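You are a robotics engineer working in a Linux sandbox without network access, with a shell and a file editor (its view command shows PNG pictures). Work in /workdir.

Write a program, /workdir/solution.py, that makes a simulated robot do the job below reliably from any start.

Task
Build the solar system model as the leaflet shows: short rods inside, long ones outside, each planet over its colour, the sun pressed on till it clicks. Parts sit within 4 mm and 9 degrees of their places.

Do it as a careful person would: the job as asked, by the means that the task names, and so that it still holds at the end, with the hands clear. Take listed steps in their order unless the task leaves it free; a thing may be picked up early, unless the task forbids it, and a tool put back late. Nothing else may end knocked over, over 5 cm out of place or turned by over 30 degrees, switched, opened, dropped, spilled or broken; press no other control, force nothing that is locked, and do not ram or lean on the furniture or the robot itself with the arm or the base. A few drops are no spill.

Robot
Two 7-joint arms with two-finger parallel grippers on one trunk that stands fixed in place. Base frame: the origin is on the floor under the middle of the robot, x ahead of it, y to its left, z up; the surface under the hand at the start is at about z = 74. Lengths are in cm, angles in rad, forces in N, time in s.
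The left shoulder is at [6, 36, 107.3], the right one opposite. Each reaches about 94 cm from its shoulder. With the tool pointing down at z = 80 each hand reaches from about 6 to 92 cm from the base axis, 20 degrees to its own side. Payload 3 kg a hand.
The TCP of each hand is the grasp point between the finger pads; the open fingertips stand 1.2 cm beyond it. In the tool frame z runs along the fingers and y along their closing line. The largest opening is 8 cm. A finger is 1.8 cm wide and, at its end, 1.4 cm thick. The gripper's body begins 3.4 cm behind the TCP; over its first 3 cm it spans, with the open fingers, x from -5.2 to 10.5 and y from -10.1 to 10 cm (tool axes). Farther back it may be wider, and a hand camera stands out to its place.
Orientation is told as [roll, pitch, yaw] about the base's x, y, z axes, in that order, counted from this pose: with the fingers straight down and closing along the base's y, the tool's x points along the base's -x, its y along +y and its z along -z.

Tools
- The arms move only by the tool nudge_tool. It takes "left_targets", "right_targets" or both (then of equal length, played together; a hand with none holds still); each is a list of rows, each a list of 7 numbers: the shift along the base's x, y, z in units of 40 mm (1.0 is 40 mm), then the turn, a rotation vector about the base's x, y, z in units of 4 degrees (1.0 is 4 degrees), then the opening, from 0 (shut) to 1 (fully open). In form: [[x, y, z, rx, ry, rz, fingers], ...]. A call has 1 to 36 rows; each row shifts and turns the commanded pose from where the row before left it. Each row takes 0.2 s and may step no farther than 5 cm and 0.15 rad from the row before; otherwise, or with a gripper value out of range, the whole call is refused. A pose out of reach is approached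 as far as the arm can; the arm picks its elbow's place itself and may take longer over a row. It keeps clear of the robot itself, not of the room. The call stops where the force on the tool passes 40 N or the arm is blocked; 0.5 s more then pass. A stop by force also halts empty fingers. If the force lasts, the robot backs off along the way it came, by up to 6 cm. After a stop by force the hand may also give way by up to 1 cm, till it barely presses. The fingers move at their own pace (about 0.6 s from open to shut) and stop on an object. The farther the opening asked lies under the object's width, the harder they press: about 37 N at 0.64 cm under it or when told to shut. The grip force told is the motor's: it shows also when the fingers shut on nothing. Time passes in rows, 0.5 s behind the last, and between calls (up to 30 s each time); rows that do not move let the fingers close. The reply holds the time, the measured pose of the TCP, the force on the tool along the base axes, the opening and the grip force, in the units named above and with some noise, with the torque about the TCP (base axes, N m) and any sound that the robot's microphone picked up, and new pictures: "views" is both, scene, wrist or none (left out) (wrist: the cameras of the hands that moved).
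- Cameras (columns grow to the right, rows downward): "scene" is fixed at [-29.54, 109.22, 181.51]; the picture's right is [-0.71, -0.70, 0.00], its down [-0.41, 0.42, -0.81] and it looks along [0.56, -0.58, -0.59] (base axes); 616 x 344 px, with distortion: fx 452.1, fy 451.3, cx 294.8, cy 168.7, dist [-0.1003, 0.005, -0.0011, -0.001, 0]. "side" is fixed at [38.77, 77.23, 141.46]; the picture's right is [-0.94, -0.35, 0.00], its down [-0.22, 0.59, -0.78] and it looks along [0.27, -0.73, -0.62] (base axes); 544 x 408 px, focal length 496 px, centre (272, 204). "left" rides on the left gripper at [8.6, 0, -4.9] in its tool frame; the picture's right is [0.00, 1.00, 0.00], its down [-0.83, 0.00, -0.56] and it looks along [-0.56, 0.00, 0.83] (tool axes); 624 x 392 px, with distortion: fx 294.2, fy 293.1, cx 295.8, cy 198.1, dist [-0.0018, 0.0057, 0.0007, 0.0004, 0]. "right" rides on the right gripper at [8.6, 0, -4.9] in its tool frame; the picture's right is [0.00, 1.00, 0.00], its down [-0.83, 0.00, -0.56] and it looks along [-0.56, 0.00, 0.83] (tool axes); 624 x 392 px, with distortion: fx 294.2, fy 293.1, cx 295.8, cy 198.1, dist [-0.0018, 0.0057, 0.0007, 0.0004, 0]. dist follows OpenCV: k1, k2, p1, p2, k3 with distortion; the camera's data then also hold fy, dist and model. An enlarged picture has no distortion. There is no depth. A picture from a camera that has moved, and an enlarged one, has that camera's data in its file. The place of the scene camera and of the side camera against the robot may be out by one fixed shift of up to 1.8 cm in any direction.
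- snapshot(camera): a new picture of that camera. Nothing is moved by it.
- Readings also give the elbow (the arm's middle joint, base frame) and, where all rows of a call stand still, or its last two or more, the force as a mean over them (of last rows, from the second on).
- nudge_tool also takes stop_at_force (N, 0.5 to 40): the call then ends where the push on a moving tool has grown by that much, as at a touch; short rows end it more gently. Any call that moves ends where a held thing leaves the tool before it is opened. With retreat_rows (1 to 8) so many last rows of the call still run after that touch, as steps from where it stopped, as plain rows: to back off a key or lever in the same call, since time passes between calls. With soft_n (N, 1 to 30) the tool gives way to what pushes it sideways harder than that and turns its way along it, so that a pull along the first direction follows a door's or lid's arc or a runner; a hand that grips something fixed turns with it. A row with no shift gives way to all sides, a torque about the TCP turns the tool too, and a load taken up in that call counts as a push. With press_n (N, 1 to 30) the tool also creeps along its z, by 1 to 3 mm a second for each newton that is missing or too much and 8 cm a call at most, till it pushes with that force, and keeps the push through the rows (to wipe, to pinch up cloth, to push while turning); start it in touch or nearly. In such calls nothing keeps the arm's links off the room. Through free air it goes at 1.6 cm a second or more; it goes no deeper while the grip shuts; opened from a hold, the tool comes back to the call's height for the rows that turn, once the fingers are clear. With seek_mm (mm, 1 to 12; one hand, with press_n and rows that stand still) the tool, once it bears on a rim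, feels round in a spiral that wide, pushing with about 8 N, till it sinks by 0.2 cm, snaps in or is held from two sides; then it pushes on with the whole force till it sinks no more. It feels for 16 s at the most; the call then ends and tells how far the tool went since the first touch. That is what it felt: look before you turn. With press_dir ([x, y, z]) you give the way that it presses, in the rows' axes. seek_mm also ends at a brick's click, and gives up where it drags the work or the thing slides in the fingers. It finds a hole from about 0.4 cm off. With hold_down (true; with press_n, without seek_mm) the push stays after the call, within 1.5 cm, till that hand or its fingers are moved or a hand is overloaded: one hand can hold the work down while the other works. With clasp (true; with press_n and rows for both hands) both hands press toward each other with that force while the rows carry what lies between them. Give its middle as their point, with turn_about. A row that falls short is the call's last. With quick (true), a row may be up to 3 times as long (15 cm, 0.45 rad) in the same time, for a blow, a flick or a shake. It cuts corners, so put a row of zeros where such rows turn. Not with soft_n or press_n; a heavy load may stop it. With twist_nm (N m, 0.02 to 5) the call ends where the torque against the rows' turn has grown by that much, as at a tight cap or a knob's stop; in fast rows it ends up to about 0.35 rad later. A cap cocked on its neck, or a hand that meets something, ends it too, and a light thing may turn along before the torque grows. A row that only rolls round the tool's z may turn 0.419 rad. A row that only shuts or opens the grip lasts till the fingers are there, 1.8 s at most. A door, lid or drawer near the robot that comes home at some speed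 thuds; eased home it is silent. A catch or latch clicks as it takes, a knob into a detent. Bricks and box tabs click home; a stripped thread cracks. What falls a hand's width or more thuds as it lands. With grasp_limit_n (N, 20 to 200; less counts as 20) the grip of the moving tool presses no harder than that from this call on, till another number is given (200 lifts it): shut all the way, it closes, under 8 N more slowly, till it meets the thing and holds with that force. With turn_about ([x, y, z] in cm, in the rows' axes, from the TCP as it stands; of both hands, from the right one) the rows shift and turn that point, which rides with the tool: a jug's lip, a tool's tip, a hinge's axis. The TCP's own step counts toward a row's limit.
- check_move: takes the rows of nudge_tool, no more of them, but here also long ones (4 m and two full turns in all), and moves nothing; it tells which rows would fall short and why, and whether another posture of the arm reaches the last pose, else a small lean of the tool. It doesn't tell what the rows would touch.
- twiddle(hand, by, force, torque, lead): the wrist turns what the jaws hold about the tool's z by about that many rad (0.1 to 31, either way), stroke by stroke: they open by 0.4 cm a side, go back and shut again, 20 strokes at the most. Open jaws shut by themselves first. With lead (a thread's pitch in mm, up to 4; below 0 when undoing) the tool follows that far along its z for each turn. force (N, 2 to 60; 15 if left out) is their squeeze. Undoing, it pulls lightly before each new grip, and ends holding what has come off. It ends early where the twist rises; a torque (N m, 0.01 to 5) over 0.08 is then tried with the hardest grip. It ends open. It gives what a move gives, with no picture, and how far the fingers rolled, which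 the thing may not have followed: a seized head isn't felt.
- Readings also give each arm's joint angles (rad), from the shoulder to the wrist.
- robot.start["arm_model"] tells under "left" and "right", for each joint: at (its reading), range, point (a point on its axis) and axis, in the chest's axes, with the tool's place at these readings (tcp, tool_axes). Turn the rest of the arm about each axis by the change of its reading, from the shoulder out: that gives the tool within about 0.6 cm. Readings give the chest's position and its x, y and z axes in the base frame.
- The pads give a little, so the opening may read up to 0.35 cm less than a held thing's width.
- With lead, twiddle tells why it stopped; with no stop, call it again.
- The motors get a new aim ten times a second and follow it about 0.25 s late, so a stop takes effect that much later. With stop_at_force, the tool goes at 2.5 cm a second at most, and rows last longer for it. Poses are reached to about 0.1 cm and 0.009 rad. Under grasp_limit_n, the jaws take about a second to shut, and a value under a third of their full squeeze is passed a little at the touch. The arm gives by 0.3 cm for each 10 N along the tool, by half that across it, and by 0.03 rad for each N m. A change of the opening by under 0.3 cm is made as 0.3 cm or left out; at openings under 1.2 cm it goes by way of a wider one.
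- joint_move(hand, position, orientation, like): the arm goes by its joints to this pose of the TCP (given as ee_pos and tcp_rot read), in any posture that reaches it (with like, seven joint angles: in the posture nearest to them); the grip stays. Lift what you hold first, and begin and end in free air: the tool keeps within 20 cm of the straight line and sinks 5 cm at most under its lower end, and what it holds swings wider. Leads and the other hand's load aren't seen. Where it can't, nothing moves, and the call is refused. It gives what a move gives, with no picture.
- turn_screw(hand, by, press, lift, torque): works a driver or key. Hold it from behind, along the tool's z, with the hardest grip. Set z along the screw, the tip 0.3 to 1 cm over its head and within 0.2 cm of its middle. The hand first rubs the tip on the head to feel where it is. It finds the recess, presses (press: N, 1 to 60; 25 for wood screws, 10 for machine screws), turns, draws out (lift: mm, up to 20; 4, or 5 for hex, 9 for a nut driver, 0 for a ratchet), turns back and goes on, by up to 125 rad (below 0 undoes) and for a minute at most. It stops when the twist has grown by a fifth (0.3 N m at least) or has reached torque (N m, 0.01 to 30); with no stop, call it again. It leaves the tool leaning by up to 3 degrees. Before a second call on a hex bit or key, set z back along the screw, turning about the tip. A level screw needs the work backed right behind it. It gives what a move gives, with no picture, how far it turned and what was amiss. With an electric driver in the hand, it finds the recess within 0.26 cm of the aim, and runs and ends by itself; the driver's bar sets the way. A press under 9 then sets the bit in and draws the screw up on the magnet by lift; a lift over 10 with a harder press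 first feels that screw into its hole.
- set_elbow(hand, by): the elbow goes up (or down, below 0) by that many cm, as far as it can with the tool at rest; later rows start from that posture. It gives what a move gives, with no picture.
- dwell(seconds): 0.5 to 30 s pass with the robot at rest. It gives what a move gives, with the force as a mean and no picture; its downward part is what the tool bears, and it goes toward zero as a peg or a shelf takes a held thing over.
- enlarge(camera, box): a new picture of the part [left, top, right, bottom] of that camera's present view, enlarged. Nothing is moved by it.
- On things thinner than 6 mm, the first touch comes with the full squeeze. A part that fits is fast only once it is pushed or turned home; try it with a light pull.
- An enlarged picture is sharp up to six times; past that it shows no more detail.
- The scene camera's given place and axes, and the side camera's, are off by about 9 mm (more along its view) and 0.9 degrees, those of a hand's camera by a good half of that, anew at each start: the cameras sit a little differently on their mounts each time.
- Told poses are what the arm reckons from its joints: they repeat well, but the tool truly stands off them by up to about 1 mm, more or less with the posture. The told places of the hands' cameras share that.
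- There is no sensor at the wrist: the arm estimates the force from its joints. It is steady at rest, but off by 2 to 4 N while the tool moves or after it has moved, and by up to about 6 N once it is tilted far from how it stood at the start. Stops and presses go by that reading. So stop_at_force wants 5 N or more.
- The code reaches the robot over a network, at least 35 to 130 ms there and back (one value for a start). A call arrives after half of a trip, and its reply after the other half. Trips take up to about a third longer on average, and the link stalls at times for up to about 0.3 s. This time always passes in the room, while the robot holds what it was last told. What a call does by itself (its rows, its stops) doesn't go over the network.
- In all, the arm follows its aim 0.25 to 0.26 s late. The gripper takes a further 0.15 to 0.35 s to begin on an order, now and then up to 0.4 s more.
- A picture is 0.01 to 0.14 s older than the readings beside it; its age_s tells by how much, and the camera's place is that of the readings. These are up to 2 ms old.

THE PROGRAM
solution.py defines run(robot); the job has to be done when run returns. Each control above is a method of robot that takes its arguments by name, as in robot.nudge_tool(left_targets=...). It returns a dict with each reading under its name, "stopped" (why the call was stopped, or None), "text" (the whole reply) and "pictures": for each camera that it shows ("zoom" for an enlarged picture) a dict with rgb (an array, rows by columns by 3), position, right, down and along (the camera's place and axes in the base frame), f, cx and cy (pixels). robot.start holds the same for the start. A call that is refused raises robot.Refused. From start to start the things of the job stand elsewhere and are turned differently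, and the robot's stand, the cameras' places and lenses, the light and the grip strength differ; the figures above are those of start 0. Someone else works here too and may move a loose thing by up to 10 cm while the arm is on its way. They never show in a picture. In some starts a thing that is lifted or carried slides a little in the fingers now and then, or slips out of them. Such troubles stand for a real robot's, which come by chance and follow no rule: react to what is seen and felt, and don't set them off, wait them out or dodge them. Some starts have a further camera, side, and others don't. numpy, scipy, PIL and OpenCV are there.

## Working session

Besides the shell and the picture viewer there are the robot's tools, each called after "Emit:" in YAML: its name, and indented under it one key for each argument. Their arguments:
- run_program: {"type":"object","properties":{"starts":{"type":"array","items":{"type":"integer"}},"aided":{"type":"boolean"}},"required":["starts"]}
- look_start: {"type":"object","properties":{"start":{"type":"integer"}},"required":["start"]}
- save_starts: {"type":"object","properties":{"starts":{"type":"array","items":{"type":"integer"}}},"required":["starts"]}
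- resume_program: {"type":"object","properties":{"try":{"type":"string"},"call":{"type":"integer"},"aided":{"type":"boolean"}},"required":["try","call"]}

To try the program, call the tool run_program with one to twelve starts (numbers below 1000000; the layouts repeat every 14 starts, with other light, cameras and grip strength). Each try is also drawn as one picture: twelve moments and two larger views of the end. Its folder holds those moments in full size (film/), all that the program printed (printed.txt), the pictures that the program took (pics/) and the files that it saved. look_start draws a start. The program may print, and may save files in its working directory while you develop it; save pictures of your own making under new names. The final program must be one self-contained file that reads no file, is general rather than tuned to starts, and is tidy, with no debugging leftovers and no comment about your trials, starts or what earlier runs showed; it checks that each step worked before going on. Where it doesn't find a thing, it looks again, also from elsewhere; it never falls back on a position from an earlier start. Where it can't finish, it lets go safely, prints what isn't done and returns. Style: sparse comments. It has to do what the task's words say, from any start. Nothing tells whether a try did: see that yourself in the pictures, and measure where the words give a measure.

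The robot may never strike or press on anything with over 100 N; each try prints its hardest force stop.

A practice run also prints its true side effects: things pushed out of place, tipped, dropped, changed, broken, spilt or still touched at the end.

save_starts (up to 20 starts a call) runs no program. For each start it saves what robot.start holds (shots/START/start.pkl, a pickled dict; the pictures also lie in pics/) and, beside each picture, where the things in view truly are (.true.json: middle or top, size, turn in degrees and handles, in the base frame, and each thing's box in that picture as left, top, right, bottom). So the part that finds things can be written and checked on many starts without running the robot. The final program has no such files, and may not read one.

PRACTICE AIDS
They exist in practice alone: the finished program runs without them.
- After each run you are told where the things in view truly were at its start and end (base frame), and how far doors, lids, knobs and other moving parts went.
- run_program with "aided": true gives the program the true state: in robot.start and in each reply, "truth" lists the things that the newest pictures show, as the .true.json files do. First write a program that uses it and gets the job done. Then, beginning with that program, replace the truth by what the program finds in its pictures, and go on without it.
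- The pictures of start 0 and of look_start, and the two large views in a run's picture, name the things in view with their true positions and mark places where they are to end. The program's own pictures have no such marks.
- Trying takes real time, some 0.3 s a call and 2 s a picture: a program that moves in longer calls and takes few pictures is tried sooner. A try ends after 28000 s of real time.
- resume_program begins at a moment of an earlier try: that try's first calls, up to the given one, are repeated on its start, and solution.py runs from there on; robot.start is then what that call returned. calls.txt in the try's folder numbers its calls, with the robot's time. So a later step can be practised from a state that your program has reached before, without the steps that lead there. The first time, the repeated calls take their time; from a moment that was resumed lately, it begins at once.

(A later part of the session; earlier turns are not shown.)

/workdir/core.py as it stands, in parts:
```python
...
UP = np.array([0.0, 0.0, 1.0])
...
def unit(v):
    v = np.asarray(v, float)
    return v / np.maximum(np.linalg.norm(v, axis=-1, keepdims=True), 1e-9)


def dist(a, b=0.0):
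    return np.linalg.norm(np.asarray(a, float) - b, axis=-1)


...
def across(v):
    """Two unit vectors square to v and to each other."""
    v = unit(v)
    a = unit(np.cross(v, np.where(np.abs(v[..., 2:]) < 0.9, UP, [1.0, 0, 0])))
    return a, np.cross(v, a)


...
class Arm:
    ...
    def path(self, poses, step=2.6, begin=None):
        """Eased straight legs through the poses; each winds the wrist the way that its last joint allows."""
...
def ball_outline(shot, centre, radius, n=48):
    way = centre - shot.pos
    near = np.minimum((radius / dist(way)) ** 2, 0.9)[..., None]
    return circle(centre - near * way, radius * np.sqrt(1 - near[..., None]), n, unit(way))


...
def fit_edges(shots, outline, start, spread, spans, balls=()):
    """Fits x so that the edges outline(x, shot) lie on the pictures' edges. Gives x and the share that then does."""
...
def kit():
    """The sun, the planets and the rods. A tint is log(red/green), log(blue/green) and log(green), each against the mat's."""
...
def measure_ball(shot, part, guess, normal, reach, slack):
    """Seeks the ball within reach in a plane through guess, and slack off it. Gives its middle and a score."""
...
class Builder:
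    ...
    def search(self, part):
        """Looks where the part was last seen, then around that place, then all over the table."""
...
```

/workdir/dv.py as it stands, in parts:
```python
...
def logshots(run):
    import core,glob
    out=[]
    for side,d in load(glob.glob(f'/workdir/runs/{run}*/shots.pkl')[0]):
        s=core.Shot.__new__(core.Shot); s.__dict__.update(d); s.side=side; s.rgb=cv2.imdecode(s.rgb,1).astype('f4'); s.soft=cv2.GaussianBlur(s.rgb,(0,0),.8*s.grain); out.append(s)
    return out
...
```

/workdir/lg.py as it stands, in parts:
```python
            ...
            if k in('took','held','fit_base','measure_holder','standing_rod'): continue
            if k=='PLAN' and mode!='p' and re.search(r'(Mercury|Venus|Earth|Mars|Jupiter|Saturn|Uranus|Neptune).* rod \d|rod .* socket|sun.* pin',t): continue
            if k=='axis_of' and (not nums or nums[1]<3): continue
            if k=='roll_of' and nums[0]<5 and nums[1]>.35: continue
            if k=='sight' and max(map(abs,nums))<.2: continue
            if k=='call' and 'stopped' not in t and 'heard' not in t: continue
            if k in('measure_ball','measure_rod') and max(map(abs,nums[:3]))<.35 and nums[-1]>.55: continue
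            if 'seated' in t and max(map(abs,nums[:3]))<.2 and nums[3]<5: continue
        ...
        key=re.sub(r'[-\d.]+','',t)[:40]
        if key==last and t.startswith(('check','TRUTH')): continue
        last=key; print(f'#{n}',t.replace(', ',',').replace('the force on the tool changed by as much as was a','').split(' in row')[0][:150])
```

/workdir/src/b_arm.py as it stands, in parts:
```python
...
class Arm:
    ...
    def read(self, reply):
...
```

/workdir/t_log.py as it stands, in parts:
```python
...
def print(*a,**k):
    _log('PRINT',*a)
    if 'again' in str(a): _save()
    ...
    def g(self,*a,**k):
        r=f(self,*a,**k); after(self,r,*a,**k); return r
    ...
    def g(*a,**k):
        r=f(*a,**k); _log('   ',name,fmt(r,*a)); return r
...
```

Emit:
run_program:
  starts: [15,16,17,18,19,22]
  aided: true

```text
start 15: the program ran to its end; ended at 798 s after 479 calls; force stops 0; side effects: none; picture: runs/024_start15/film.png
truly, at the start (base frame, cm): model base middle [78.5, 6.0, 79.2], turned -90.0 degrees; short rod middle [68.5, 44.5, 77.3], turned -90.0 degrees; grey planet middle [72.2, 39.8, 75.6], turned -142.0 degrees; short rod middle [68.5, 38.7, 77.3], turned -90.0 degrees; yellow planet middle [86.3, 33.4, 75.9], turned -53.0 degrees; short rod middle [68.5, 32.9, 77.3], turned -90.0 degrees; blue and green planet middle [58.0, 23.7, 75.5], turned 164.0 degrees; short rod middle [68.5, 27.1, 77.3], turned -90.0 degrees; red planet middle [59.5, 32.9, 75.1], turned -64.0 degrees; long rod middle [68.5, -14.5, 79.1], turned -90.0 degrees; striped brown planet middle [73.7, -17.5, 77.1], turned -122.0 degrees; long rod middle [68.5, -20.3, 79.1], turned -90.0 degrees; ringed planet middle [85.7, -32.6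, 76.5], turned 63.0 degrees; long rod middle [68.5, -26.1, 79.1], turned -90.0 degrees; teal planet middle [85.5, -15.0, 76.4], turned -90.0 degrees; long rod middle [68.5, -31.9, 79.1], turned -90.0 degrees
truly, at the end (base frame, cm): model base middle [78.5, 6.0, 79.2], turned -90.0 degrees; grey planet middle [73.3, 6.0, 81.6], turned -142.0 degrees; yellow planet middle [83.2, 1.7, 81.6], turned -61.0 degrees; blue and green planet middle [77.9, 13.6, 81.6], turned -148.0 degrees; red planet middle [73.2, -0.9, 81.6], turned -42.0 degrees; long rod middle [84.8, 18.2, 80.9], turned -46.0 degrees; striped brown planet middle [88.5, 7.8, 85.9], turned -129.0 degrees; long rod middle [88.5, 7.8, 80.9], turned -72.0 degrees; ringed planet middle [68.9, 12.1, 85.3], turned 55.0 degrees; long rod middle [81.8, -6.0, 80.9], turned -47.0 degrees; teal planet middle [81.7, -6.0, 85.2], turned -75.0 degrees; long rod middle [69.0, 12.1, 80.9], turned -75.0 degrees; dark blue planet middle [84.8, 18.2, 85.1], turned -51.0 degrees; orange sun middle [78.5, 6.0, 84.7], turned -45.0 degrees
cpu 58 done 17

start 16: the program ran to its end; ended at 977 s after 578 calls; force stops 0; side effects: none; picture: runs/024_start16/film.png
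truly, at the start (base frame, cm): model base middle [78.5, -9.0, 79.2], turned -90.0 degrees; short rod middle [68.5, 29.5, 77.3], turned -90.0 degrees; grey planet middle [73.5, 16.1, 75.6], turned -94.0 degrees; short rod middle [68.5, 23.7, 77.3], turned -90.0 degrees; yellow planet middle [59.0, 6.9, 75.3], turned -67.0 degrees; short rod middle [68.5, 17.9, 77.3], turned -90.0 degrees; blue and green planet middle [73.3, 10.0, 76.1], turned 107.0 degrees; short rod middle [68.5, 12.1, 77.3], turned -90.0 degrees; red planet middle [76.3, 21.3, 75.7], turned 126.0 degrees; long rod middle [68.5, -29.5, 79.1], turned -90.0 degrees; striped brown planet middle [73.3, -32.9, 77.1], turned -10.0 degrees; long rod middle [68.5, -35.3, 79.1], turned -90.0 degrees; ringed planet middle [82.3, -47.8, 76.5], turned 84.0 degrees; long rod middle [68.5, -41.1, 79.1], turned -90.0 degrees; teal planet middle [85.5, -30.0, 76.4], turned -90.0 degrees; long rod middle [68.5, -46.9, 79.1], turned -90.0 degrees
truly, at the end (base frame, cm): model base middle [78.5, -9.0, 79.2], turned -90.0 degrees; short rod middle [73.3, -9.0, 79.1], turned -160.0 degrees; grey planet middle [73.3, -9.0, 81.6], turned -69.0 degrees; short rod middle [77.9, -1.4, 79.1], turned -1.0 degrees; yellow planet middle [83.3, -13.3, 81.6], turned -127.0 degrees; short rod middle [73.1, -15.9, 79.1], turned -93.0 degrees; blue and green planet middle [77.8, -1.4, 81.6], turned 66.0 degrees; short rod middle [83.2, -13.3, 79.1], turned -112.0 degrees; red planet middle [73.1, -15.9, 81.6], turned 67.0 degrees; long rod middle [84.8, 3.2, 80.9], turned -113.0 degrees; striped brown planet middle [88.9, -7.0, 85.9], turned 6.0 degrees; long rod middle [88.6, -7.1, 80.9], turned -61.0 degrees; ringed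 planet middle [69.0, -2.9, 85.3], turned 75.0 degrees; long rod middle [81.7, -21.0, 80.9], turned -45.0 degrees; teal planet middle [81.7, -21.1, 85.2], turned -68.0 degrees; long rod middle [69.0, -2.9, 80.9], turned -76.0 degrees
cpu 98 done 17

start 17: the program ran to its end; ended at 701 s after 411 calls; force stops 0; side effects: solar mars is still touched; picture: runs/024_start17/film.png
truly, at the start (base frame, cm): model base middle [78.5, 1.0, 79.2], turned -90.0 degrees; short rod middle [68.5, 39.5, 77.3], turned -90.0 degrees; grey planet middle [62.8, 20.5, 75.6], turned 14.0 degrees; short rod middle [68.5, 33.7, 77.3], turned -90.0 degrees; yellow planet middle [82.4, 20.8, 75.9], turned 32.0 degrees; short rod middle [68.5, 27.9, 77.3], turned -90.0 degrees; blue and green planet middle [73.6, 28.9, 76.1], turned -114.0 degrees; short rod middle [68.5, 22.1, 77.3], turned -90.0 degrees; red planet middle [84.2, 32.4, 75.7], turned 100.0 degrees; long rod middle [68.5, -19.5, 79.1], turned -90.0 degrees; striped brown planet middle [79.6, -18.8, 77.1], turned -84.0 degrees; long rod middle [68.5, -25.3, 79.1], turned -90.0 degrees; ringed planet middle [85.6, -43.4, 75.9], turned -113.0 degrees; long rod middle [68.5, -31.1, 79.1], turned -90.0 degrees; teal planet middle [86.3, -25.4, 76.4], turned -67.0 degrees; long rod middle [68.5, -36.9, 79.1], turned -90.0 degrees
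truly, at the end (base frame, cm): model base middle [78.5, 1.1, 79.2], turned -90.0 degrees; short rod middle [68.5, 39.5, 77.3], turned -90.0 degrees; grey planet middle [73.3, 1.0, 81.6], turned 15.0 degrees; short rod middle [73.3, 1.0, 79.1], turned -100.0 degrees; yellow planet middle [83.2, -3.3, 81.6], turned 129.0 degrees; short rod middle [77.9, 8.7, 79.1], turned -15.0 degrees; blue and green planet middle [77.9, 8.6, 81.6], turned -47.0 degrees; short rod middle [83.2, -3.3, 79.1], turned -53.0 degrees; red planet middle [62.1, 60.1, 97.1], turned 136.0 degrees; long rod middle [73.1, -5.9, 80.9], turned -7.0 degrees; striped brown planet middle [79.6, -18.8, 77.1], turned -84.0 degrees; long rod middle [68.5, -25.3, 79.1], turned -90.0 degrees; ringed planet middle [85.6, -43.4, 75.9], turned -113.0 degrees; long rod middle [68.5, -31.1, 79.1], turned -90.0 degrees; teal planet middle [86.3, -25.4, 76.4], turned -67.0 degrees; long rod middle [68.5, -36.9, 79.1], turned -90.0 degrees
cpu 56 done 8

start 18: the program ran to its end; ended at 889 s after 519 calls; force stops 0; side effects: none; picture: runs/024_start18/film.png
truly, at the start (base frame, cm): model base middle [78.5, 11.0, 79.2], turned -90.0 degrees; short rod middle [68.5, 49.5, 77.3], turned -90.0 degrees; grey planet middle [85.7, 48.3, 75.6], turned -149.0 degrees; short rod middle [68.5, 43.7, 77.3], turned -90.0 degrees; yellow planet middle [72.8, 44.8, 75.9], turned 65.0 degrees; short rod middle [68.5, 37.9, 77.3], turned -90.0 degrees; blue and green planet middle [59.4, 44.2, 75.5], turned 54.0 degrees; short rod middle [68.5, 32.1, 77.3], turned -90.0 degrees; red planet middle [78.7, 47.1, 75.7], turned 76.0 degrees; long rod middle [68.5, -9.5, 79.1], turned -90.0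 degrees; striped brown planet middle [59.1, -23.4, 76.5], turned -63.0 degrees; long rod middle [68.5, -15.3, 79.1], turned -90.0 degrees; ringed planet middle [74.3, -32.8, 75.9], turned -147.0 degrees; long rod middle [68.5, -21.1, 79.1], turned -90.0 degrees; teal planet middle [84.7, -8.1, 76.4], turned -45.0 degrees; long rod middle [68.5, -26.9, 79.1], turned -90.0 degrees
truly, at the end (base frame, cm): model base middle [78.5, 11.0, 79.2], turned -90.0 degrees; short rod middle [73.3, 11.0, 79.1], turned -120.0 degrees; grey planet middle [73.3, 11.1, 81.6], turned -156.0 degrees; short rod middle [77.8, 18.6, 79.1], turned -80.0 degrees; yellow planet middle [83.2, 6.8, 81.6], turned 36.0 degrees; short rod middle [73.1, 4.1, 79.1], turned -98.0 degrees; blue and green planet middle [77.8, 18.6, 81.6], turned 106.0 degrees; short rod middle [83.2, 6.7, 79.1], turned -42.0 degrees; red planet middle [73.1, 4.1, 81.6], turned 92.0 degrees; long rod middle [84.8, 23.2, 80.9], turned -64.0 degrees; striped brown planet middle [88.3, 12.8, 85.9], turned -55.0 degrees; long rod middle [88.4, 12.8, 80.9], turned -70.0 degrees; ringed planet middle [69.0, 17.1, 85.3], turned -81.0 degrees; long rod middle [81.7, -1.0, 80.9], turned -40.0 degrees; teal planet middle [81.7, -1.0, 85.2], turned -45.0 degrees; long rod middle [69.0, 17.1, 80.9], turned -66.0 degrees
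cpu 78 done 17

start 19: the program ran to its end; ended at 912 s after 527 calls; force stops 0; side effects: none; picture: runs/024_start19/film.png
truly, at the start (base frame, cm): model base middle [78.5, 1.0, 79.2], turned -90.0 degrees; short rod middle [68.5, 39.5, 77.3], turned -90.0 degrees; grey planet middle [57.9, 30.7, 75.0], turned 91.0 degrees; short rod middle [68.5, 33.7, 77.3], turned -90.0 degrees; yellow planet middle [56.6, 23.4, 75.3], turned -143.0 degrees; short rod middle [68.5, 27.9, 77.3], turned -90.0 degrees; blue and green planet middle [63.5, 20.4, 76.1], turned 101.0 degrees; short rod middle [68.5, 22.1, 77.3], turned -90.0 degrees; red planet middle [74.6, 36.4, 75.7], turned 11.0 degrees; long rod middle [68.5, -19.5, 79.1], turned -90.0 degrees; striped brown planet middle [55.0, -27.7, 76.5], turned -108.0 degrees; long rod middle [68.5, -25.3, 79.1], turned -90.0 degrees; ringed planet middle [83.8, -46.6, 75.9], turned -14.0 degrees; long rod middle [68.5, -31.1, 79.1], turned -90.0 degrees; teal planet middle [85.5, -20.0, 76.4], turned -90.0 degrees; long rod middle [68.5, -36.9, 79.1], turned -90.0 degrees
truly, at the end (base frame, cm): model base middle [78.5, 1.0, 79.2], turned -90.0 degrees; grey planet middle [73.3, 1.0, 81.6], turned 65.0 degrees; yellow planet middle [83.2, -3.3, 81.6], turned -107.0 degrees; blue and green planet middle [77.9, 8.6, 81.6], turned 124.0 degrees; red planet middle [73.1, -5.9, 81.6], turned 27.0 degrees; long rod middle [84.9, 13.2, 80.9], turned -50.0 degrees; striped brown planet middle [88.5, 2.7, 85.9], turned 25.0 degrees; long rod middle [88.5, 2.8, 80.9], turned -67.0 degrees; ringed planet middle [69.0, 7.1, 85.3], turned -14.0 degrees; long rod middle [81.8, -11.0, 80.9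], turned -48.0 degrees; teal planet middle [81.8, -11.0, 85.2], turned -76.0 degrees; long rod middle [69.0, 7.1, 80.9], turned -67.0 degrees; dark blue planet middle [84.9, 13.2, 85.1], turned -178.0 degrees; orange sun middle [78.5, 1.0, 84.7], turned 92.0 degrees
cpu 76 done 17

start 22: the program ran to its end; ended at 839 s after 489 calls; force stops 0; side effects: none; picture: runs/024_start22/film.png
truly, at the start (base frame, cm): model base middle [78.5, -4.0, 79.2], turned -90.0 degrees; short rod middle [68.5, 34.5, 77.3], turned -90.0 degrees; grey planet middle [59.5, 25.5, 75.0], turned -71.0 degrees; short rod middle [68.5, 28.7, 77.3], turned -90.0 degrees; yellow planet middle [76.1, 31.9, 75.9], turned -96.0 degrees; short rod middle [68.5, 22.9, 77.3], turned -90.0 degrees; blue and green planet middle [63.1, 31.5, 76.1], turned -85.0 degrees; short rod middle [68.5, 17.1, 77.3], turned -90.0 degrees; red planet middle [58.9, 15.5, 75.1], turned -163.0 degrees; long rod middle [68.5, -24.5, 79.1], turned -90.0 degrees; striped brown planet middle [77.0, -25.0, 77.1], turned -90.0 degrees; long rod middle [68.5, -30.3, 79.1], turned -90.0 degrees; ringed planet middle [72.3, -48.4, 75.9], turned 16.0 degrees; long rod middle [68.5, -36.1, 79.1], turned -90.0 degrees; teal planet middle [85.5, -25.0, 76.4], turned -90.0 degrees; long rod middle [68.5, -41.9, 79.1], turned -90.0 degrees
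truly, at the end (base frame, cm): model base middle [78.5, -4.0, 79.2], turned -90.0 degrees; short rod middle [73.3, -3.9, 79.1], turned -90.0 degrees; grey planet middle [73.3, -3.9, 81.6], turned -101.0 degrees; short rod middle [77.8, 3.6, 79.1], turned -8.0 degrees; yellow planet middle [83.2, -8.3, 81.6], turned -170.0 degrees; short rod middle [73.1, -10.9, 79.1], turned -149.0 degrees; blue and green planet middle [77.9, 3.6, 81.6], turned -168.0 degrees; short rod middle [83.2, -8.3, 79.1], turned -90.0 degrees; red planet middle [73.1, -10.9, 81.6], turned -171.0 degrees; long rod middle [84.8, 8.2, 80.9], turned -112.0 degrees; striped brown planet middle [88.6, -2.2, 85.9], turned -120.0 degrees; long rod middle [88.5, -2.2, 80.9], turned -44.0 degrees; ringed planet middle [69.0, 2.1, 85.3], turned 83.0 degrees; long rod middle [81.8, -16.0, 80.9], turned -45.0 degrees; teal planet middle [81.8, -16.0, 85.2], turned -68.0 degrees; long rod middle [69.0, 2.1, 80.9], turned -78.0 degrees
cpu 64 done 17
```

```bash
cd /workdir; python3 lg.py 024 | grep -v "PLAN a \|seated" | cut -c1-135 | head -170
```

```text
== 024_start15
#50 SURVEY [78.58,5.97,76.32,-0.0] ['[-0.01,-0.0,0.05]','[0.01,0.0,-0.05]'] 8 []
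#77 call right [78.41,6.01,84.72] [-3.2,-2.6,23.1] 5.59 heard: snap
#85 measure_rod [-0.18,0.05,0.0] tilt 0.0 0.52
#99 call right [83.28,1.54,82.66] [1.5,1.7,1.1] 0.7 stopped
#104 call right [83.35,1.54,82.64] [-0.1,0.8,1.0] 0.7 stopped
#107 call right [83.29,1.64,82.7] [0.7,0.2,1.4] 0.7 stopped
#132 TRUTH a short rod [73.2,-0.9,82.5] [-10.09,-2.54,3.43] tilt 0 believed 0
#163 measure_rod [-0.14,0.01,0.0] tilt 0.0 0.55
#171 TRUTH a short rod [73.2,6.0,82.4] [-0.01,7.01,3.33] tilt 0 believed 0
#195 TRUTH Mercury held [-0.0,-0.01,0.28] tilt 4 believed 0
#225 TRUTH Venus [83.2,1.7,81.6] [-0.18,-0.08,-0.97] tilt 0 believed 0
#235 TRUTH Earth [55.6,32.1,75.5] [-2.48,8.39,0.08] tilt 0 believed 0
#236 measure_ball Earth [0.5,-1.12,0.14] 0.08
#236 PRINT Earth is not where it was; trying again
#323 TRUTH a long rod [88.5,7.8,84.3] [3.59,-10.31,3.48] tilt 0 believed 0
#389 roll_of 11.4 0.92
#412 roll_of 7.2 0.92
#436 roll_of 13.1 0.80
== 024_start16
#51 SURVEY [78.54,-8.93,76.33,0.0] ['[0.03,0.02,0.02]','[-0.03,-0.02,-0.02]'] 8 []
#79 call right [78.37,-8.9,84.89] [-2.0,-1.3,21.0] 5.63 heard: snap
#116 TRUTH a short rod [73.1,-15.9,82.3] [-10.16,-2.65,3.22] tilt 0 believed 0
#148 measure_rod [-0.09,0.05,-0.0] tilt 0.0 0.53
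#155 TRUTH a short rod [73.3,-8.9,82.4] [0.11,7.02,3.32] tilt 0 believed 0
#212 call right [59.07,6.8,75.87] [-3.4,-4.7,2.0] 4.17 stopped
#214 PRINT the fingers do not get down to Venus; trying again
#280 TRUTH Mars held [0.09,-0.02,0.21] tilt 4 believed 0
#324 TRUTH a long rod [88.4,-7.2,84.2] [3.54,-10.43,3.37] tilt 0 believed 0
#406 roll_of 14.9 0.88
#409 TRUTH Saturn held [0.07,-0.08,0.01] tilt 4 believed 0
#409 roll_of 22.0 0.80
#409 axis_of 5.3 vs 5.4
#412 TRUTH Saturn held [0.27,-0.1,0.28] tilt 1 believed 0
#412 roll_of 11.2 0.84
#412 axis_of 2.4 vs 4.5
#418 measure_ball Saturn [-0.3,0.23,-0.53] 0.79Traceback (most recent call last):
  File "/workdir/lg.py", line 23, in <module>
    if 'seated' in t and max(map(abs,nums[:3]))<.2 and nums[3]<5: continue
                         ~~~^^^^^^^^^^^^^^^^^^^
ValueError: max() iterable argument is empty
```

```bash
cd /workdir && python3 - <<'E'
s=open('lg.py').read()
s=s.replace("if 'seated' in t and max","if 'seated' in t and nums and max")
s=s.replace("if k=='roll_of' and nums[0]<5 and nums[1]>.35: continue","if k=='roll_of' and (nums[0]<5 and nums[1]>.35 or nums[1]>.75): continue\n            if k=='TRUTH' and 'rod' in t and 'held' not in t and 3<nums[5]<3.7 and nums[6]==0: continue\n            if 'heard: snap' in t: continue\n            if k=='TRUTH' and 'held' not in t and -1.2<nums[5]<0 and nums[2]>81 and max(map(abs,nums[3:5]))<.3: continue")
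s=s.replace("nums[-1]>.55","nums[-1]>.5").replace("startswith(('check','TRUTH'))","startswith(('check','TRUTH','call'))")
s=s.replace("if k=='PLAN' and mode","if k=='SURVEY' and t.endswith('[]'): continue\n            if k=='PLAN' and mode")
open('lg.py','w').write(s)
E
python3 lg.py 024_start16 | awk -F'[# ]' '$2>415' | cut -c1-135;  for s in 17 18 19 22; do python3 lg.py 024_start$s | cut -c1-135; done | head -150
```

```text
#418 measure_ball Saturn [-0.3,0.23,-0.53] 0.79
#418 PRINT    seated Saturn [-0.3   0.23 -0.53] 0.0
#418 PRINT Saturn is not seated; trying again
#419 PLAN Saturn [68.68,-2.68,84.8] tilt 0 right flat None [66.04,4.57,74.53] -30/15 -38/15 early 0.00 cost 9.7
#422 axis_of 3.5 vs 3.5
#430 TRUTH Saturn held [0.14,-0.16,0.4] tilt 0 believed 0
#430 axis_of 1.2 vs 4.2
#456 TRUTH Saturn held [0.06,-0.01,0.01] tilt 4 believed 0
#462 call right [69.0,-2.76,86.92] [-0.3,0.1,3.1] 5.43 stopped
#473 PRINT    seated Saturn [ 0.01 -0.02 -0.22] 0.0
#498 PRINT    seated Uranus [ 0.01 -0.04 -0.2 ] 0.0
#501 axis_of 135.5 vs 135.5
#502 PLAN Neptune [55.76,-30.0,75.68] tilt 136 right holder None [68.7,-29.41,76.53] 23/-20 128/55 early 0.00 cost 55.0
#518 axis_of 55.6 vs 6.5
#526 measure_ball Neptune [-0.33,-0.11,-0.37] 0.96
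#526 PRINT    seated Neptune [-0.33 -0.11 -0.37] 55.5
#527 PLAN Neptune [68.7,-29.41,77.82] tilt 56 right flat None [67.54,-11.93,76.33] 120/-15 15/40 early 0.00 cost 16.6
#530 axis_of 62.2 vs 8.5
#574 PRINT    seated Neptune [-0.04  0.02 -0.23] 0.0
== 024_start17
#50 SURVEY [78.54,1.06,76.34,0.0] ['[0.02,0.03,-0.01]','[-0.02,-0.03,0.01]'] 9 ['a long rod']
#51 TRUTH a short rod [68.5,39.5,77.3] [-0.2,5.76,0.01] tilt 0 believed 0
#51 TRUTH a long rod [68.5,-19.5,79.1] [-0.24,5.76,0.06] tilt 0 believed 0
#118 call right [83.3,-3.5,82.72] [1.7,0.0,-2.1] 0.7 stopped
#149 measure_rod [-0.52,0.67,-0.01] tilt 0.0 0.51
#149 PRINT a short rod lies otherwise than it did; trying again
#160 measure_rod [0.32,-0.6,0.01] tilt 0.0 0.38
#165 TRUTH a long rod [68.5,-19.5,82.9] [-0.24,5.76,3.86] tilt 0 believed 0
#267 PLAN Venus [82.4,20.81,75.79] tilt 0 left flat None [66.04,14.56,74.54] -15/15 -38/15 early 0.00 cost 21.8
#371 TRUTH Mars held [-0.01,0.04,0.2] tilt 5 believed 0
#371 roll_of 7.4 0.38
#373 call left [73.39,-6.07,85.2] [-0.2,0.8,2.0] 2.3 stopped
#373 TRUTH a long rod [73.3,-6.0,80.9] [4.56,19.26,1.86] tilt 2 believed 0
#373 PRINT the left hand fell short: stopped
#376 TRUTH a long rod [73.3,-5.9,80.9] [4.56,19.36,1.86] tilt 2 believed 0
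#377 TRUTH Mars held [0.23,-0.0,0.4] tilt 4 believed 0
#377 roll_of 5.4 0.48
#378 TRUTH a long rod [73.3,-5.9,80.9] [4.56,19.36,1.86] tilt 3 believed 0
#382 call left [73.41,-5.8,85.17] [1.7,0.6,1.4] 2.28 stopped
#382 TRUTH a long rod [73.3,-5.9,80.9] [4.56,19.36,1.86] tilt 2 believed 0
#382 PRINT the left hand fell short: stopped
#385 TRUTH a long rod [73.2,-5.9,80.9] [4.46,19.36,1.86] tilt 1 believed 0
#388 call left [73.34,-6.05,85.11] [0.4,0.9,1.2] 2.28 stopped
#388 TRUTH a long rod [73.2,-6.0,80.9] [4.46,19.26,1.86] tilt 1 believed 0
#388 PRINT the left hand fell short: stopped
#390 TRUTH a long rod [73.2,-6.0,80.9] [4.46,19.26,1.86] tilt 2 believed 0
#392 TRUTH Mars held [0.01,0.06,0.27] tilt 3 believed 0
#392 roll_of 5.0 0.39
#394 call left [73.43,-5.89,84.94] [-0.1,0.8,-1.0] 2.24 stopped
#394 PRINT the left hand fell short: stopped
#398 TRUTH Mars held [0.02,0.06,0.38] tilt 2 believed 0
#398 roll_of 7.4 0.43
#400 call left [73.56,-6.02,84.88] [0.6,-0.2,2.6] 2.24 stopped
#400 TRUTH a long rod [73.3,-6.0,80.9] [4.56,19.26,1.86] tilt 3 believed 0
#400 PRINT the left hand fell short: stopped
#404 TRUTH Mars held [0.15,-0.0,0.32] tilt 2 believed 0
#404 roll_of 7.6 0.44
#406 call left [73.46,-6.04,84.88] [0.8,1.1,3.0] 2.24 stopped
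#406 TRUTH a long rod [73.3,-6.0,80.9] [4.56,19.26,1.86] tilt 2 believed 0
#406 PRINT the left hand fell short: stopped
#408 TRUTH a long rod [73.1,-5.9,80.9] [4.36,19.36,1.86] tilt 0 believed 0
== 024_start18
#104 TRUTH a short rod [83.2,6.7,79.1] [0.02,-0.09,-0.85] tilt 0 believed 0
#184 roll_of 8.8 0.60
#240 PRINT    seated Earth [ 0.09  0.09 -0.26] 0.0
#257 TRUTH Mars held [-0.04,-0.07,0.21] tilt 4 believed 0
#266 measure_ball Mars [-0.05,-0.23,-0.52] 0.90
#266 PRINT    seated Mars [-0.05 -0.23 -0.52] 0.0
#266 PRINT Mars is not seated; trying again
#267 PLAN Mars [73.03,3.9,80.97] tilt 0 left flat None [66.08,-2.45,74.54] 90/15 -128/15 early 0.00 cost 11.3
#271 TRUTH Mars [73.1,4.0,81.6] [0.05,0.15,0.54] tilt 0 believed 0
#278 TRUTH Mars held [-0.09,-0.15,0.49] tilt 1 believed 0
#278 measure_ball Mars [-0.09,-0.13,0.36] 0.83
#305 TRUTH Mars held [-0.03,-0.01,0.11] tilt 3 believed 0
#397 call left [68.93,17.18,86.23] [-4.7,-1.4,-1.1] 0.68 stopped
#429 PRINT    seated Jupiter [-0.21  0.11 -0.14] 0.0
#449 TRUTH Saturn held [0.15,-0.14,-0.03] tilt 7 believed 0
#474 axis_of 4.0 vs 4.0
#477 TRUTH Uranus held [-0.02,-0.02,0.06] tilt 4 believed 0
#513 measure_ball Neptune [-0.02,0.04,-0.37] 0.88
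#513 PRINT    seated Neptune [-0.02  0.04 -0.37] 0.0
== 024_start19
#148 call left [78.0,8.7,82.91] [-0.6,3.4,-0.7] 0.7 stopped
#170 TRUTH a short rod [73.3,1.1,82.5] [0.12,7.04,3.43] tilt 1 believed 0
#231 TRUTH Venus held [-0.03,0.0,0.1] tilt 3 believed 0
#282 TRUTH Mars held [-0.03,0.08,0.22] tilt 4 believed 0
#282 roll_of 5.0 0.53
#374 axis_of 149.1 vs 149.1
#377 PLAN Jupiter [54.97,-27.74,76.52] tilt 149 left holder None [68.65,-25.24,76.52] 112/-30 -45/55 early 0.00 cost 53.7
#394 TRUTH Jupiter [68.7,-24.7,78.8] [-0.03,0.51,-0.29] tilt 59 believed 62
#396 measure_ball Jupiter [0.05,0.61,-0.85] 0.77
#396 axis_of 56.3 vs 7.5
#396 PRINT    seated Jupiter [ 0.05  0.61 -0.85] 56.3
#396 PRINT Jupiter is not seated; trying again
#399 PLAN Jupiter [68.71,-24.63,78.21] tilt 56 right flat None [66.03,-12.46,74.52] 142/50 -128/-5 early 0.00 cost 15.4
#413 TRUTH Jupiter held [-0.27,-0.37,0.14] tilt 2 believed 1
#493 PRINT    seated Uranus [-0.02  0.05 -0.2 ] 0.0
#515 TRUTH Neptune held [0.06,-0.13,0.35] tilt 0 believed 0
#521 PRINT    seated Neptune [-0.06  0.01 -0.28] 0.0
== 024_start22
#112 measure_rod [-0.18,0.0,0.01] tilt 0.0 0.50
#120 TRUTH a short rod [73.2,-10.9,82.4] [-10.09,-2.64,3.33] tilt 1 believed 0
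#205 PLAN Venus [76.07,31.96,75.77] tilt 0 left flat None [66.07,9.57,74.52] 165/15 142/15 early 0.00 cost 19.2
#276 PRINT    seated Earth [-0.01  0.26 -0.28] 0.0
#415 PRINT    seated Jupiter [-0.11  0.06 -0.34] 0.0
#437 PRINT    seated Saturn [-0.01  0.08 -0.2 ] 0.0
#454 roll_of 14.0 0.73
#479 roll_of 14.0 0.72
#485 PRINT    seated Neptune [-0.01 -0.06 -0.22] 0.0
```

```bash
cd /workdir && python3 lg.py 024_start17 20-50 | cut -c1-130; python3 lg.py 024_start17 145-166 | cut -c1-130; python3 dv.py 024_start17 $(python3 lg.py 024_start17 20-50 | grep measure_holder | cut -d' ' -f1 | tr -d '#' | tr '\n' ',')149,160 4 0.5
```

```text
== 024_start17
#23 fit_base [34.46,-36.24,73.9,-3.14] 0.00
#23 fit_base [47.91,-17.35,75.4,-1.34] 0.03
#23 fit_base [78.43,1.0,76.29,-0.0] 0.72
#23 fit_base [78.36,1.05,76.34,-0.0] 0.75
#23 fit_base [78.34,1.03,76.23,-0.0] 0.72
#27 measure_holder [68.7,-36.82,74.54] [0.16,0.12,0.0] 0.62
#27 standing_rod 9.0 [0.42,0.51]
#30 measure_holder [68.74,-31.02,74.54] [0.2,0.12,0.0] 0.71
#30 standing_rod 9.0 [0.45,0.33]
#33 measure_holder [68.74,-25.26,74.54] [0.0,0.08,0.0] 0.70
#33 standing_rod 9.0 [0.46,0.4]
#36 measure_holder [68.74,-19.5,74.54] [0.0,-0.16,0.0] 0.66
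#36 standing_rod 5.5 [0.37,0.28]
#41 measure_holder [68.62,22.1,74.54] [0.08,0.04,0.0] 0.72
#41 standing_rod 5.5 [0.69,0.17]
#44 measure_holder [68.7,27.9,74.54] [0.16,0.04,0.0] 0.74
#44 standing_rod 5.5 [0.67,0.14]
#47 measure_holder [68.7,33.74,74.54] [0.16,0.08,0.0] 0.61
#47 standing_rod 5.5 [0.68,0.14]
#50 measure_holder [68.7,39.46,74.54] [0.16,0.0,0.0] 0.66
#50 standing_rod 5.5 [0.76,0.18]
#50 SURVEY [78.54,1.06,76.34,0.0] ['[0.02,0.03,-0.01]','[-0.02,-0.03,0.01]'] 9 ['a long rod']
== 024_start17
#146 PLAN a short rod [68.74,-19.5,77.29] tilt 0 right socket 3 [73.19,-5.93,77.84] -68/25 15/25 early 0.15 cost 2.8
#149 measure_rod [-0.52,0.67,-0.01] tilt 0.0 0.51
#149 PRINT a short rod lies otherwise than it did; trying again
#154 measure_holder [68.34,39.58,74.54] [0.04,-0.04,0.0] 0.63
#154 standing_rod 5.5 [0.82,0.05]
#157 PLAN a short rod [68.21,-18.83,77.28] tilt 0 right socket 3 [73.19,-5.93,77.84] -53/25 15/25 early 0.15 cost 3.5
#160 measure_rod [0.32,-0.6,0.01] tilt 0.0 0.38
#165 TRUTH a long rod [68.5,-19.5,82.9] [-0.24,5.76,3.86] tilt 0 believed 0
#165 took 0.71 [-1.02,0.01,2.39] [0.43,-0.0,-0.9]
```

View /tmp/m.png

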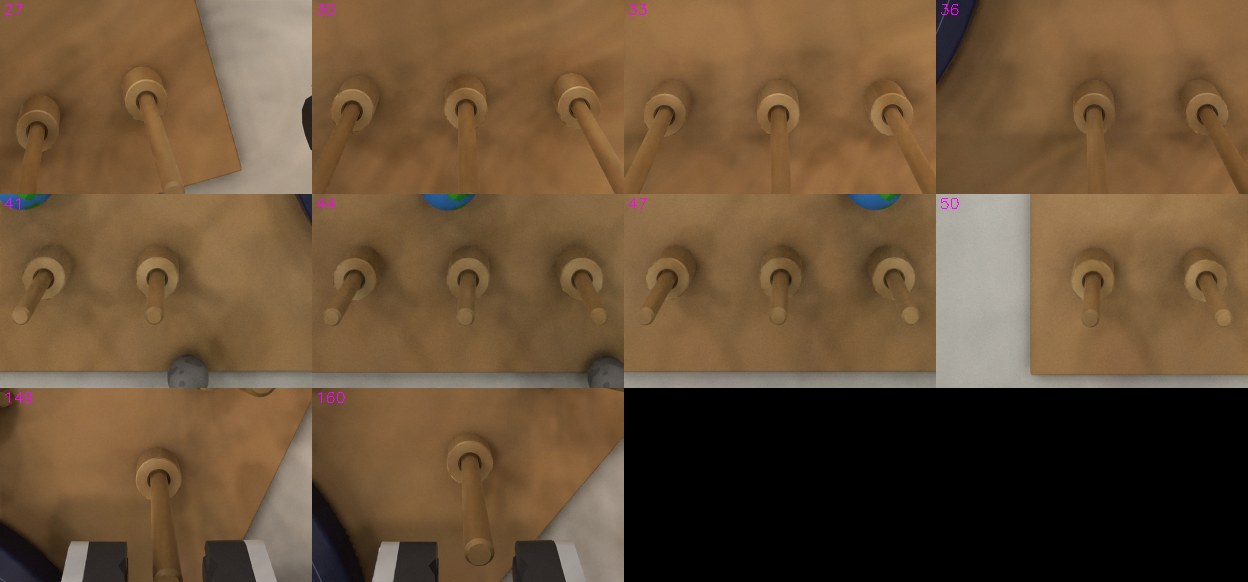

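```bash
cd /workdir
ls runs/024_start16/pics | tail -4; python3 lg.py 024_start16 all | grep -n "Jupiter\|stopped" | cut -c1-140 | tail -14; python3 lg.py 024_start16 all | grep PLAN | tail -9 | cut -c1-140;  python3 lg.py 024_start16 205-222 | cut -c1-140
```

```text
620_left.json
620_left.png
626_zoom.json
626_zoom.png
111:#212 call right [59.07,6.8,75.87] [-3.4,-4.7,2.0] 4.17 stopped
205:#372 measure_ball Jupiter [0.03,-0.17,-0.19] 0.88
207:#373 PLAN Jupiter [73.37,-32.9,76.93] tilt 0 right rod 4 [88.49,-7.2,85.33] 0/25 15/25 early 0.15 cost 7.8
208:#376 measure_ball Jupiter [-0.14,0.07,-0.15] 0.85
211:#384 TRUTH Jupiter held [0.0,0.06,0.04] tilt 0 believed 0
212:#384 measure_ball Jupiter [0.02,0.01,0.04] 0.90
219:#390 measure_ball Jupiter [0.0,0.16,-0.32] 0.93
221:#390 PRINT    seated Jupiter [ 0.    0.16 -0.32] 0.0
285:#462 call right [69.0,-2.76,86.92] [-0.3,0.1,3.1] 5.43 stopped
#350 PLAN a long rod [68.7,-46.89,79.03] tilt 0 right socket 5 [69.01,-2.87,77.83] -90/20 -75/20 early 0.15 cost 11.8
#373 PLAN Jupiter [73.37,-32.9,76.93] tilt 0 right rod 4 [88.49,-7.2,85.33] 0/25 15/25 early 0.15 cost 7.8
#394 PLAN Saturn [82.36,-47.77,76.33] tilt 0 right rod 5 [69.01,-2.9,85.33] -30/20 -30/20 early 0.15 cost 13.2
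#419 PLAN Saturn [68.68,-2.68,84.8] tilt 0 right flat None [66.04,4.57,74.53] -30/15 -38/15 early 0.00 cost 9.7
#444 PLAN Saturn [66.32,4.34,76.33] tilt 0 right rod 5 [69.01,-2.9,85.33] -38/15 -30/15 early 0.15 cost 3.2
#477 PLAN Uranus [85.54,-29.99,76.18] tilt 0 right rod 6 [81.77,-21.01,85.33] 60/25 82/25 early 0.15 cost 4.6
#502 PLAN Neptune [55.76,-30.0,75.68] tilt 136 right holder None [68.7,-29.41,76.53] 23/-20 128/55 early 0.00 cost 55.0
#527 PLAN Neptune [68.7,-29.41,77.82] tilt 56 right flat None [67.54,-11.93,76.33] 120/-15 15/40 early 0.00 cost 16.6
#552 PLAN Neptune [67.37,-12.12,77.88] tilt 0 left rod 7 [84.83,3.22,85.33] 15/35 -30/35 early 0.15 cost 5.6
== 024_start16
#207 measure_ball Venus [0.06,-0.07,-0.04] 0.96
#212 call right [59.07,6.8,75.87] [-3.4,-4.7,2.0] 4.17 stopped
#214 PRINT the fingers do not get down to Venus; trying again
#215 PLAN Venus [59.05,6.86,75.18] tilt 0 right rod 1 [83.29,-13.23,81.83] 158/20 98/20 early 0.15 cost 8.9
#218 measure_ball Venus [0.02,0.01,-0.02] 0.91
```

```bash
cd /workdir && cat > /tmp/a.py <<'E'
import sys; sys.path.insert(0,'/workdir')
from dv import *
import core,re,glob
from core import *
K={p.name:p for p in core.kit()}
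out={}
for run in ('024_start15','024_start16','024_start18','024_start19','024_start22'):
    S={s.n:s for s in logshots(run)}
    L=open(glob.glob(f'/workdir/runs/{run}*/log.txt')[0]).read().split('\n')
    cur=None
    for l in L:
        m=re.search(r'PLAN (.*?) (\[.*?\]) tilt (\d+) (left|right)',l)
        if m: cur=(m[1],np.array(eval(m[2])),int(m[3])); k=0
        m=re.search(r'#(\d+)\] +measure_ball (.*?) \[',l)
        if m and cur and cur[0]==m[2] and k==0 and cur[2]==0 and cur[1][2]<79:
            k=1; s=S[int(m[1])]; p=K[m[2]]; g=cur[1]
            pos,sc=measure_ball(s,p,g,UP,1.1,.15)
            way=unit(pos-s.pos); fr=np.array(across(way))
            pos=pos+way*(g[2]+.03-pos[2])/way[2]
            x,sh=fit_edges([s],lambda x,s:[ball_outline(s,pos+x[:2]@fr,x[2],64)],[0,0,p.radius],[.2,.2,.2],(4,2.5,1.5,1.5))
            out.setdefault(p.name,[]).append((x[2],dist(pos,s.pos)))
for k,v in out.items(): print(k,K[k].radius,np.array(v)[:,0],np.array(v)[:,1].round(0))
E
python3 /tmp/a.py
```

```text
the sun 2.9 [2.895 2.887 2.905 2.894 2.896] [14. 13. 14. 13. 14.]
Mercury 1.1 [1.094 1.096 1.095 1.09  1.093] [15. 14. 15. 14. 14.]
Venus 1.45 [1.446 1.433 1.437 1.439 1.437 1.444 1.443] [13. 13. 13. 13. 14. 13. 14.]
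Earth 1.6 [1.556 1.587 1.584 1.585 1.584 1.584] [15. 14. 13. 15. 14. 13.]
Mars 1.25 [1.23  1.233 1.228 1.224 1.233 1.231] [14. 14. 15. 15. 13. 14.]
Jupiter 2.6 [2.561 2.55  2.555 2.56  2.53 ] [15. 14. 15. 14. 14.]
Saturn 2.0 [1.997 1.99  1.983 2.004 1.996 1.993] [13. 13. 13. 14. 13. 13.]
Uranus 1.85 [1.846 1.84  1.853 1.845 1.842] [14. 14. 14. 14. 14.]
Neptune 1.75 [1.735 1.754 1.731 1.73  1.738] [15. 14. 15. 14. 14.]
```

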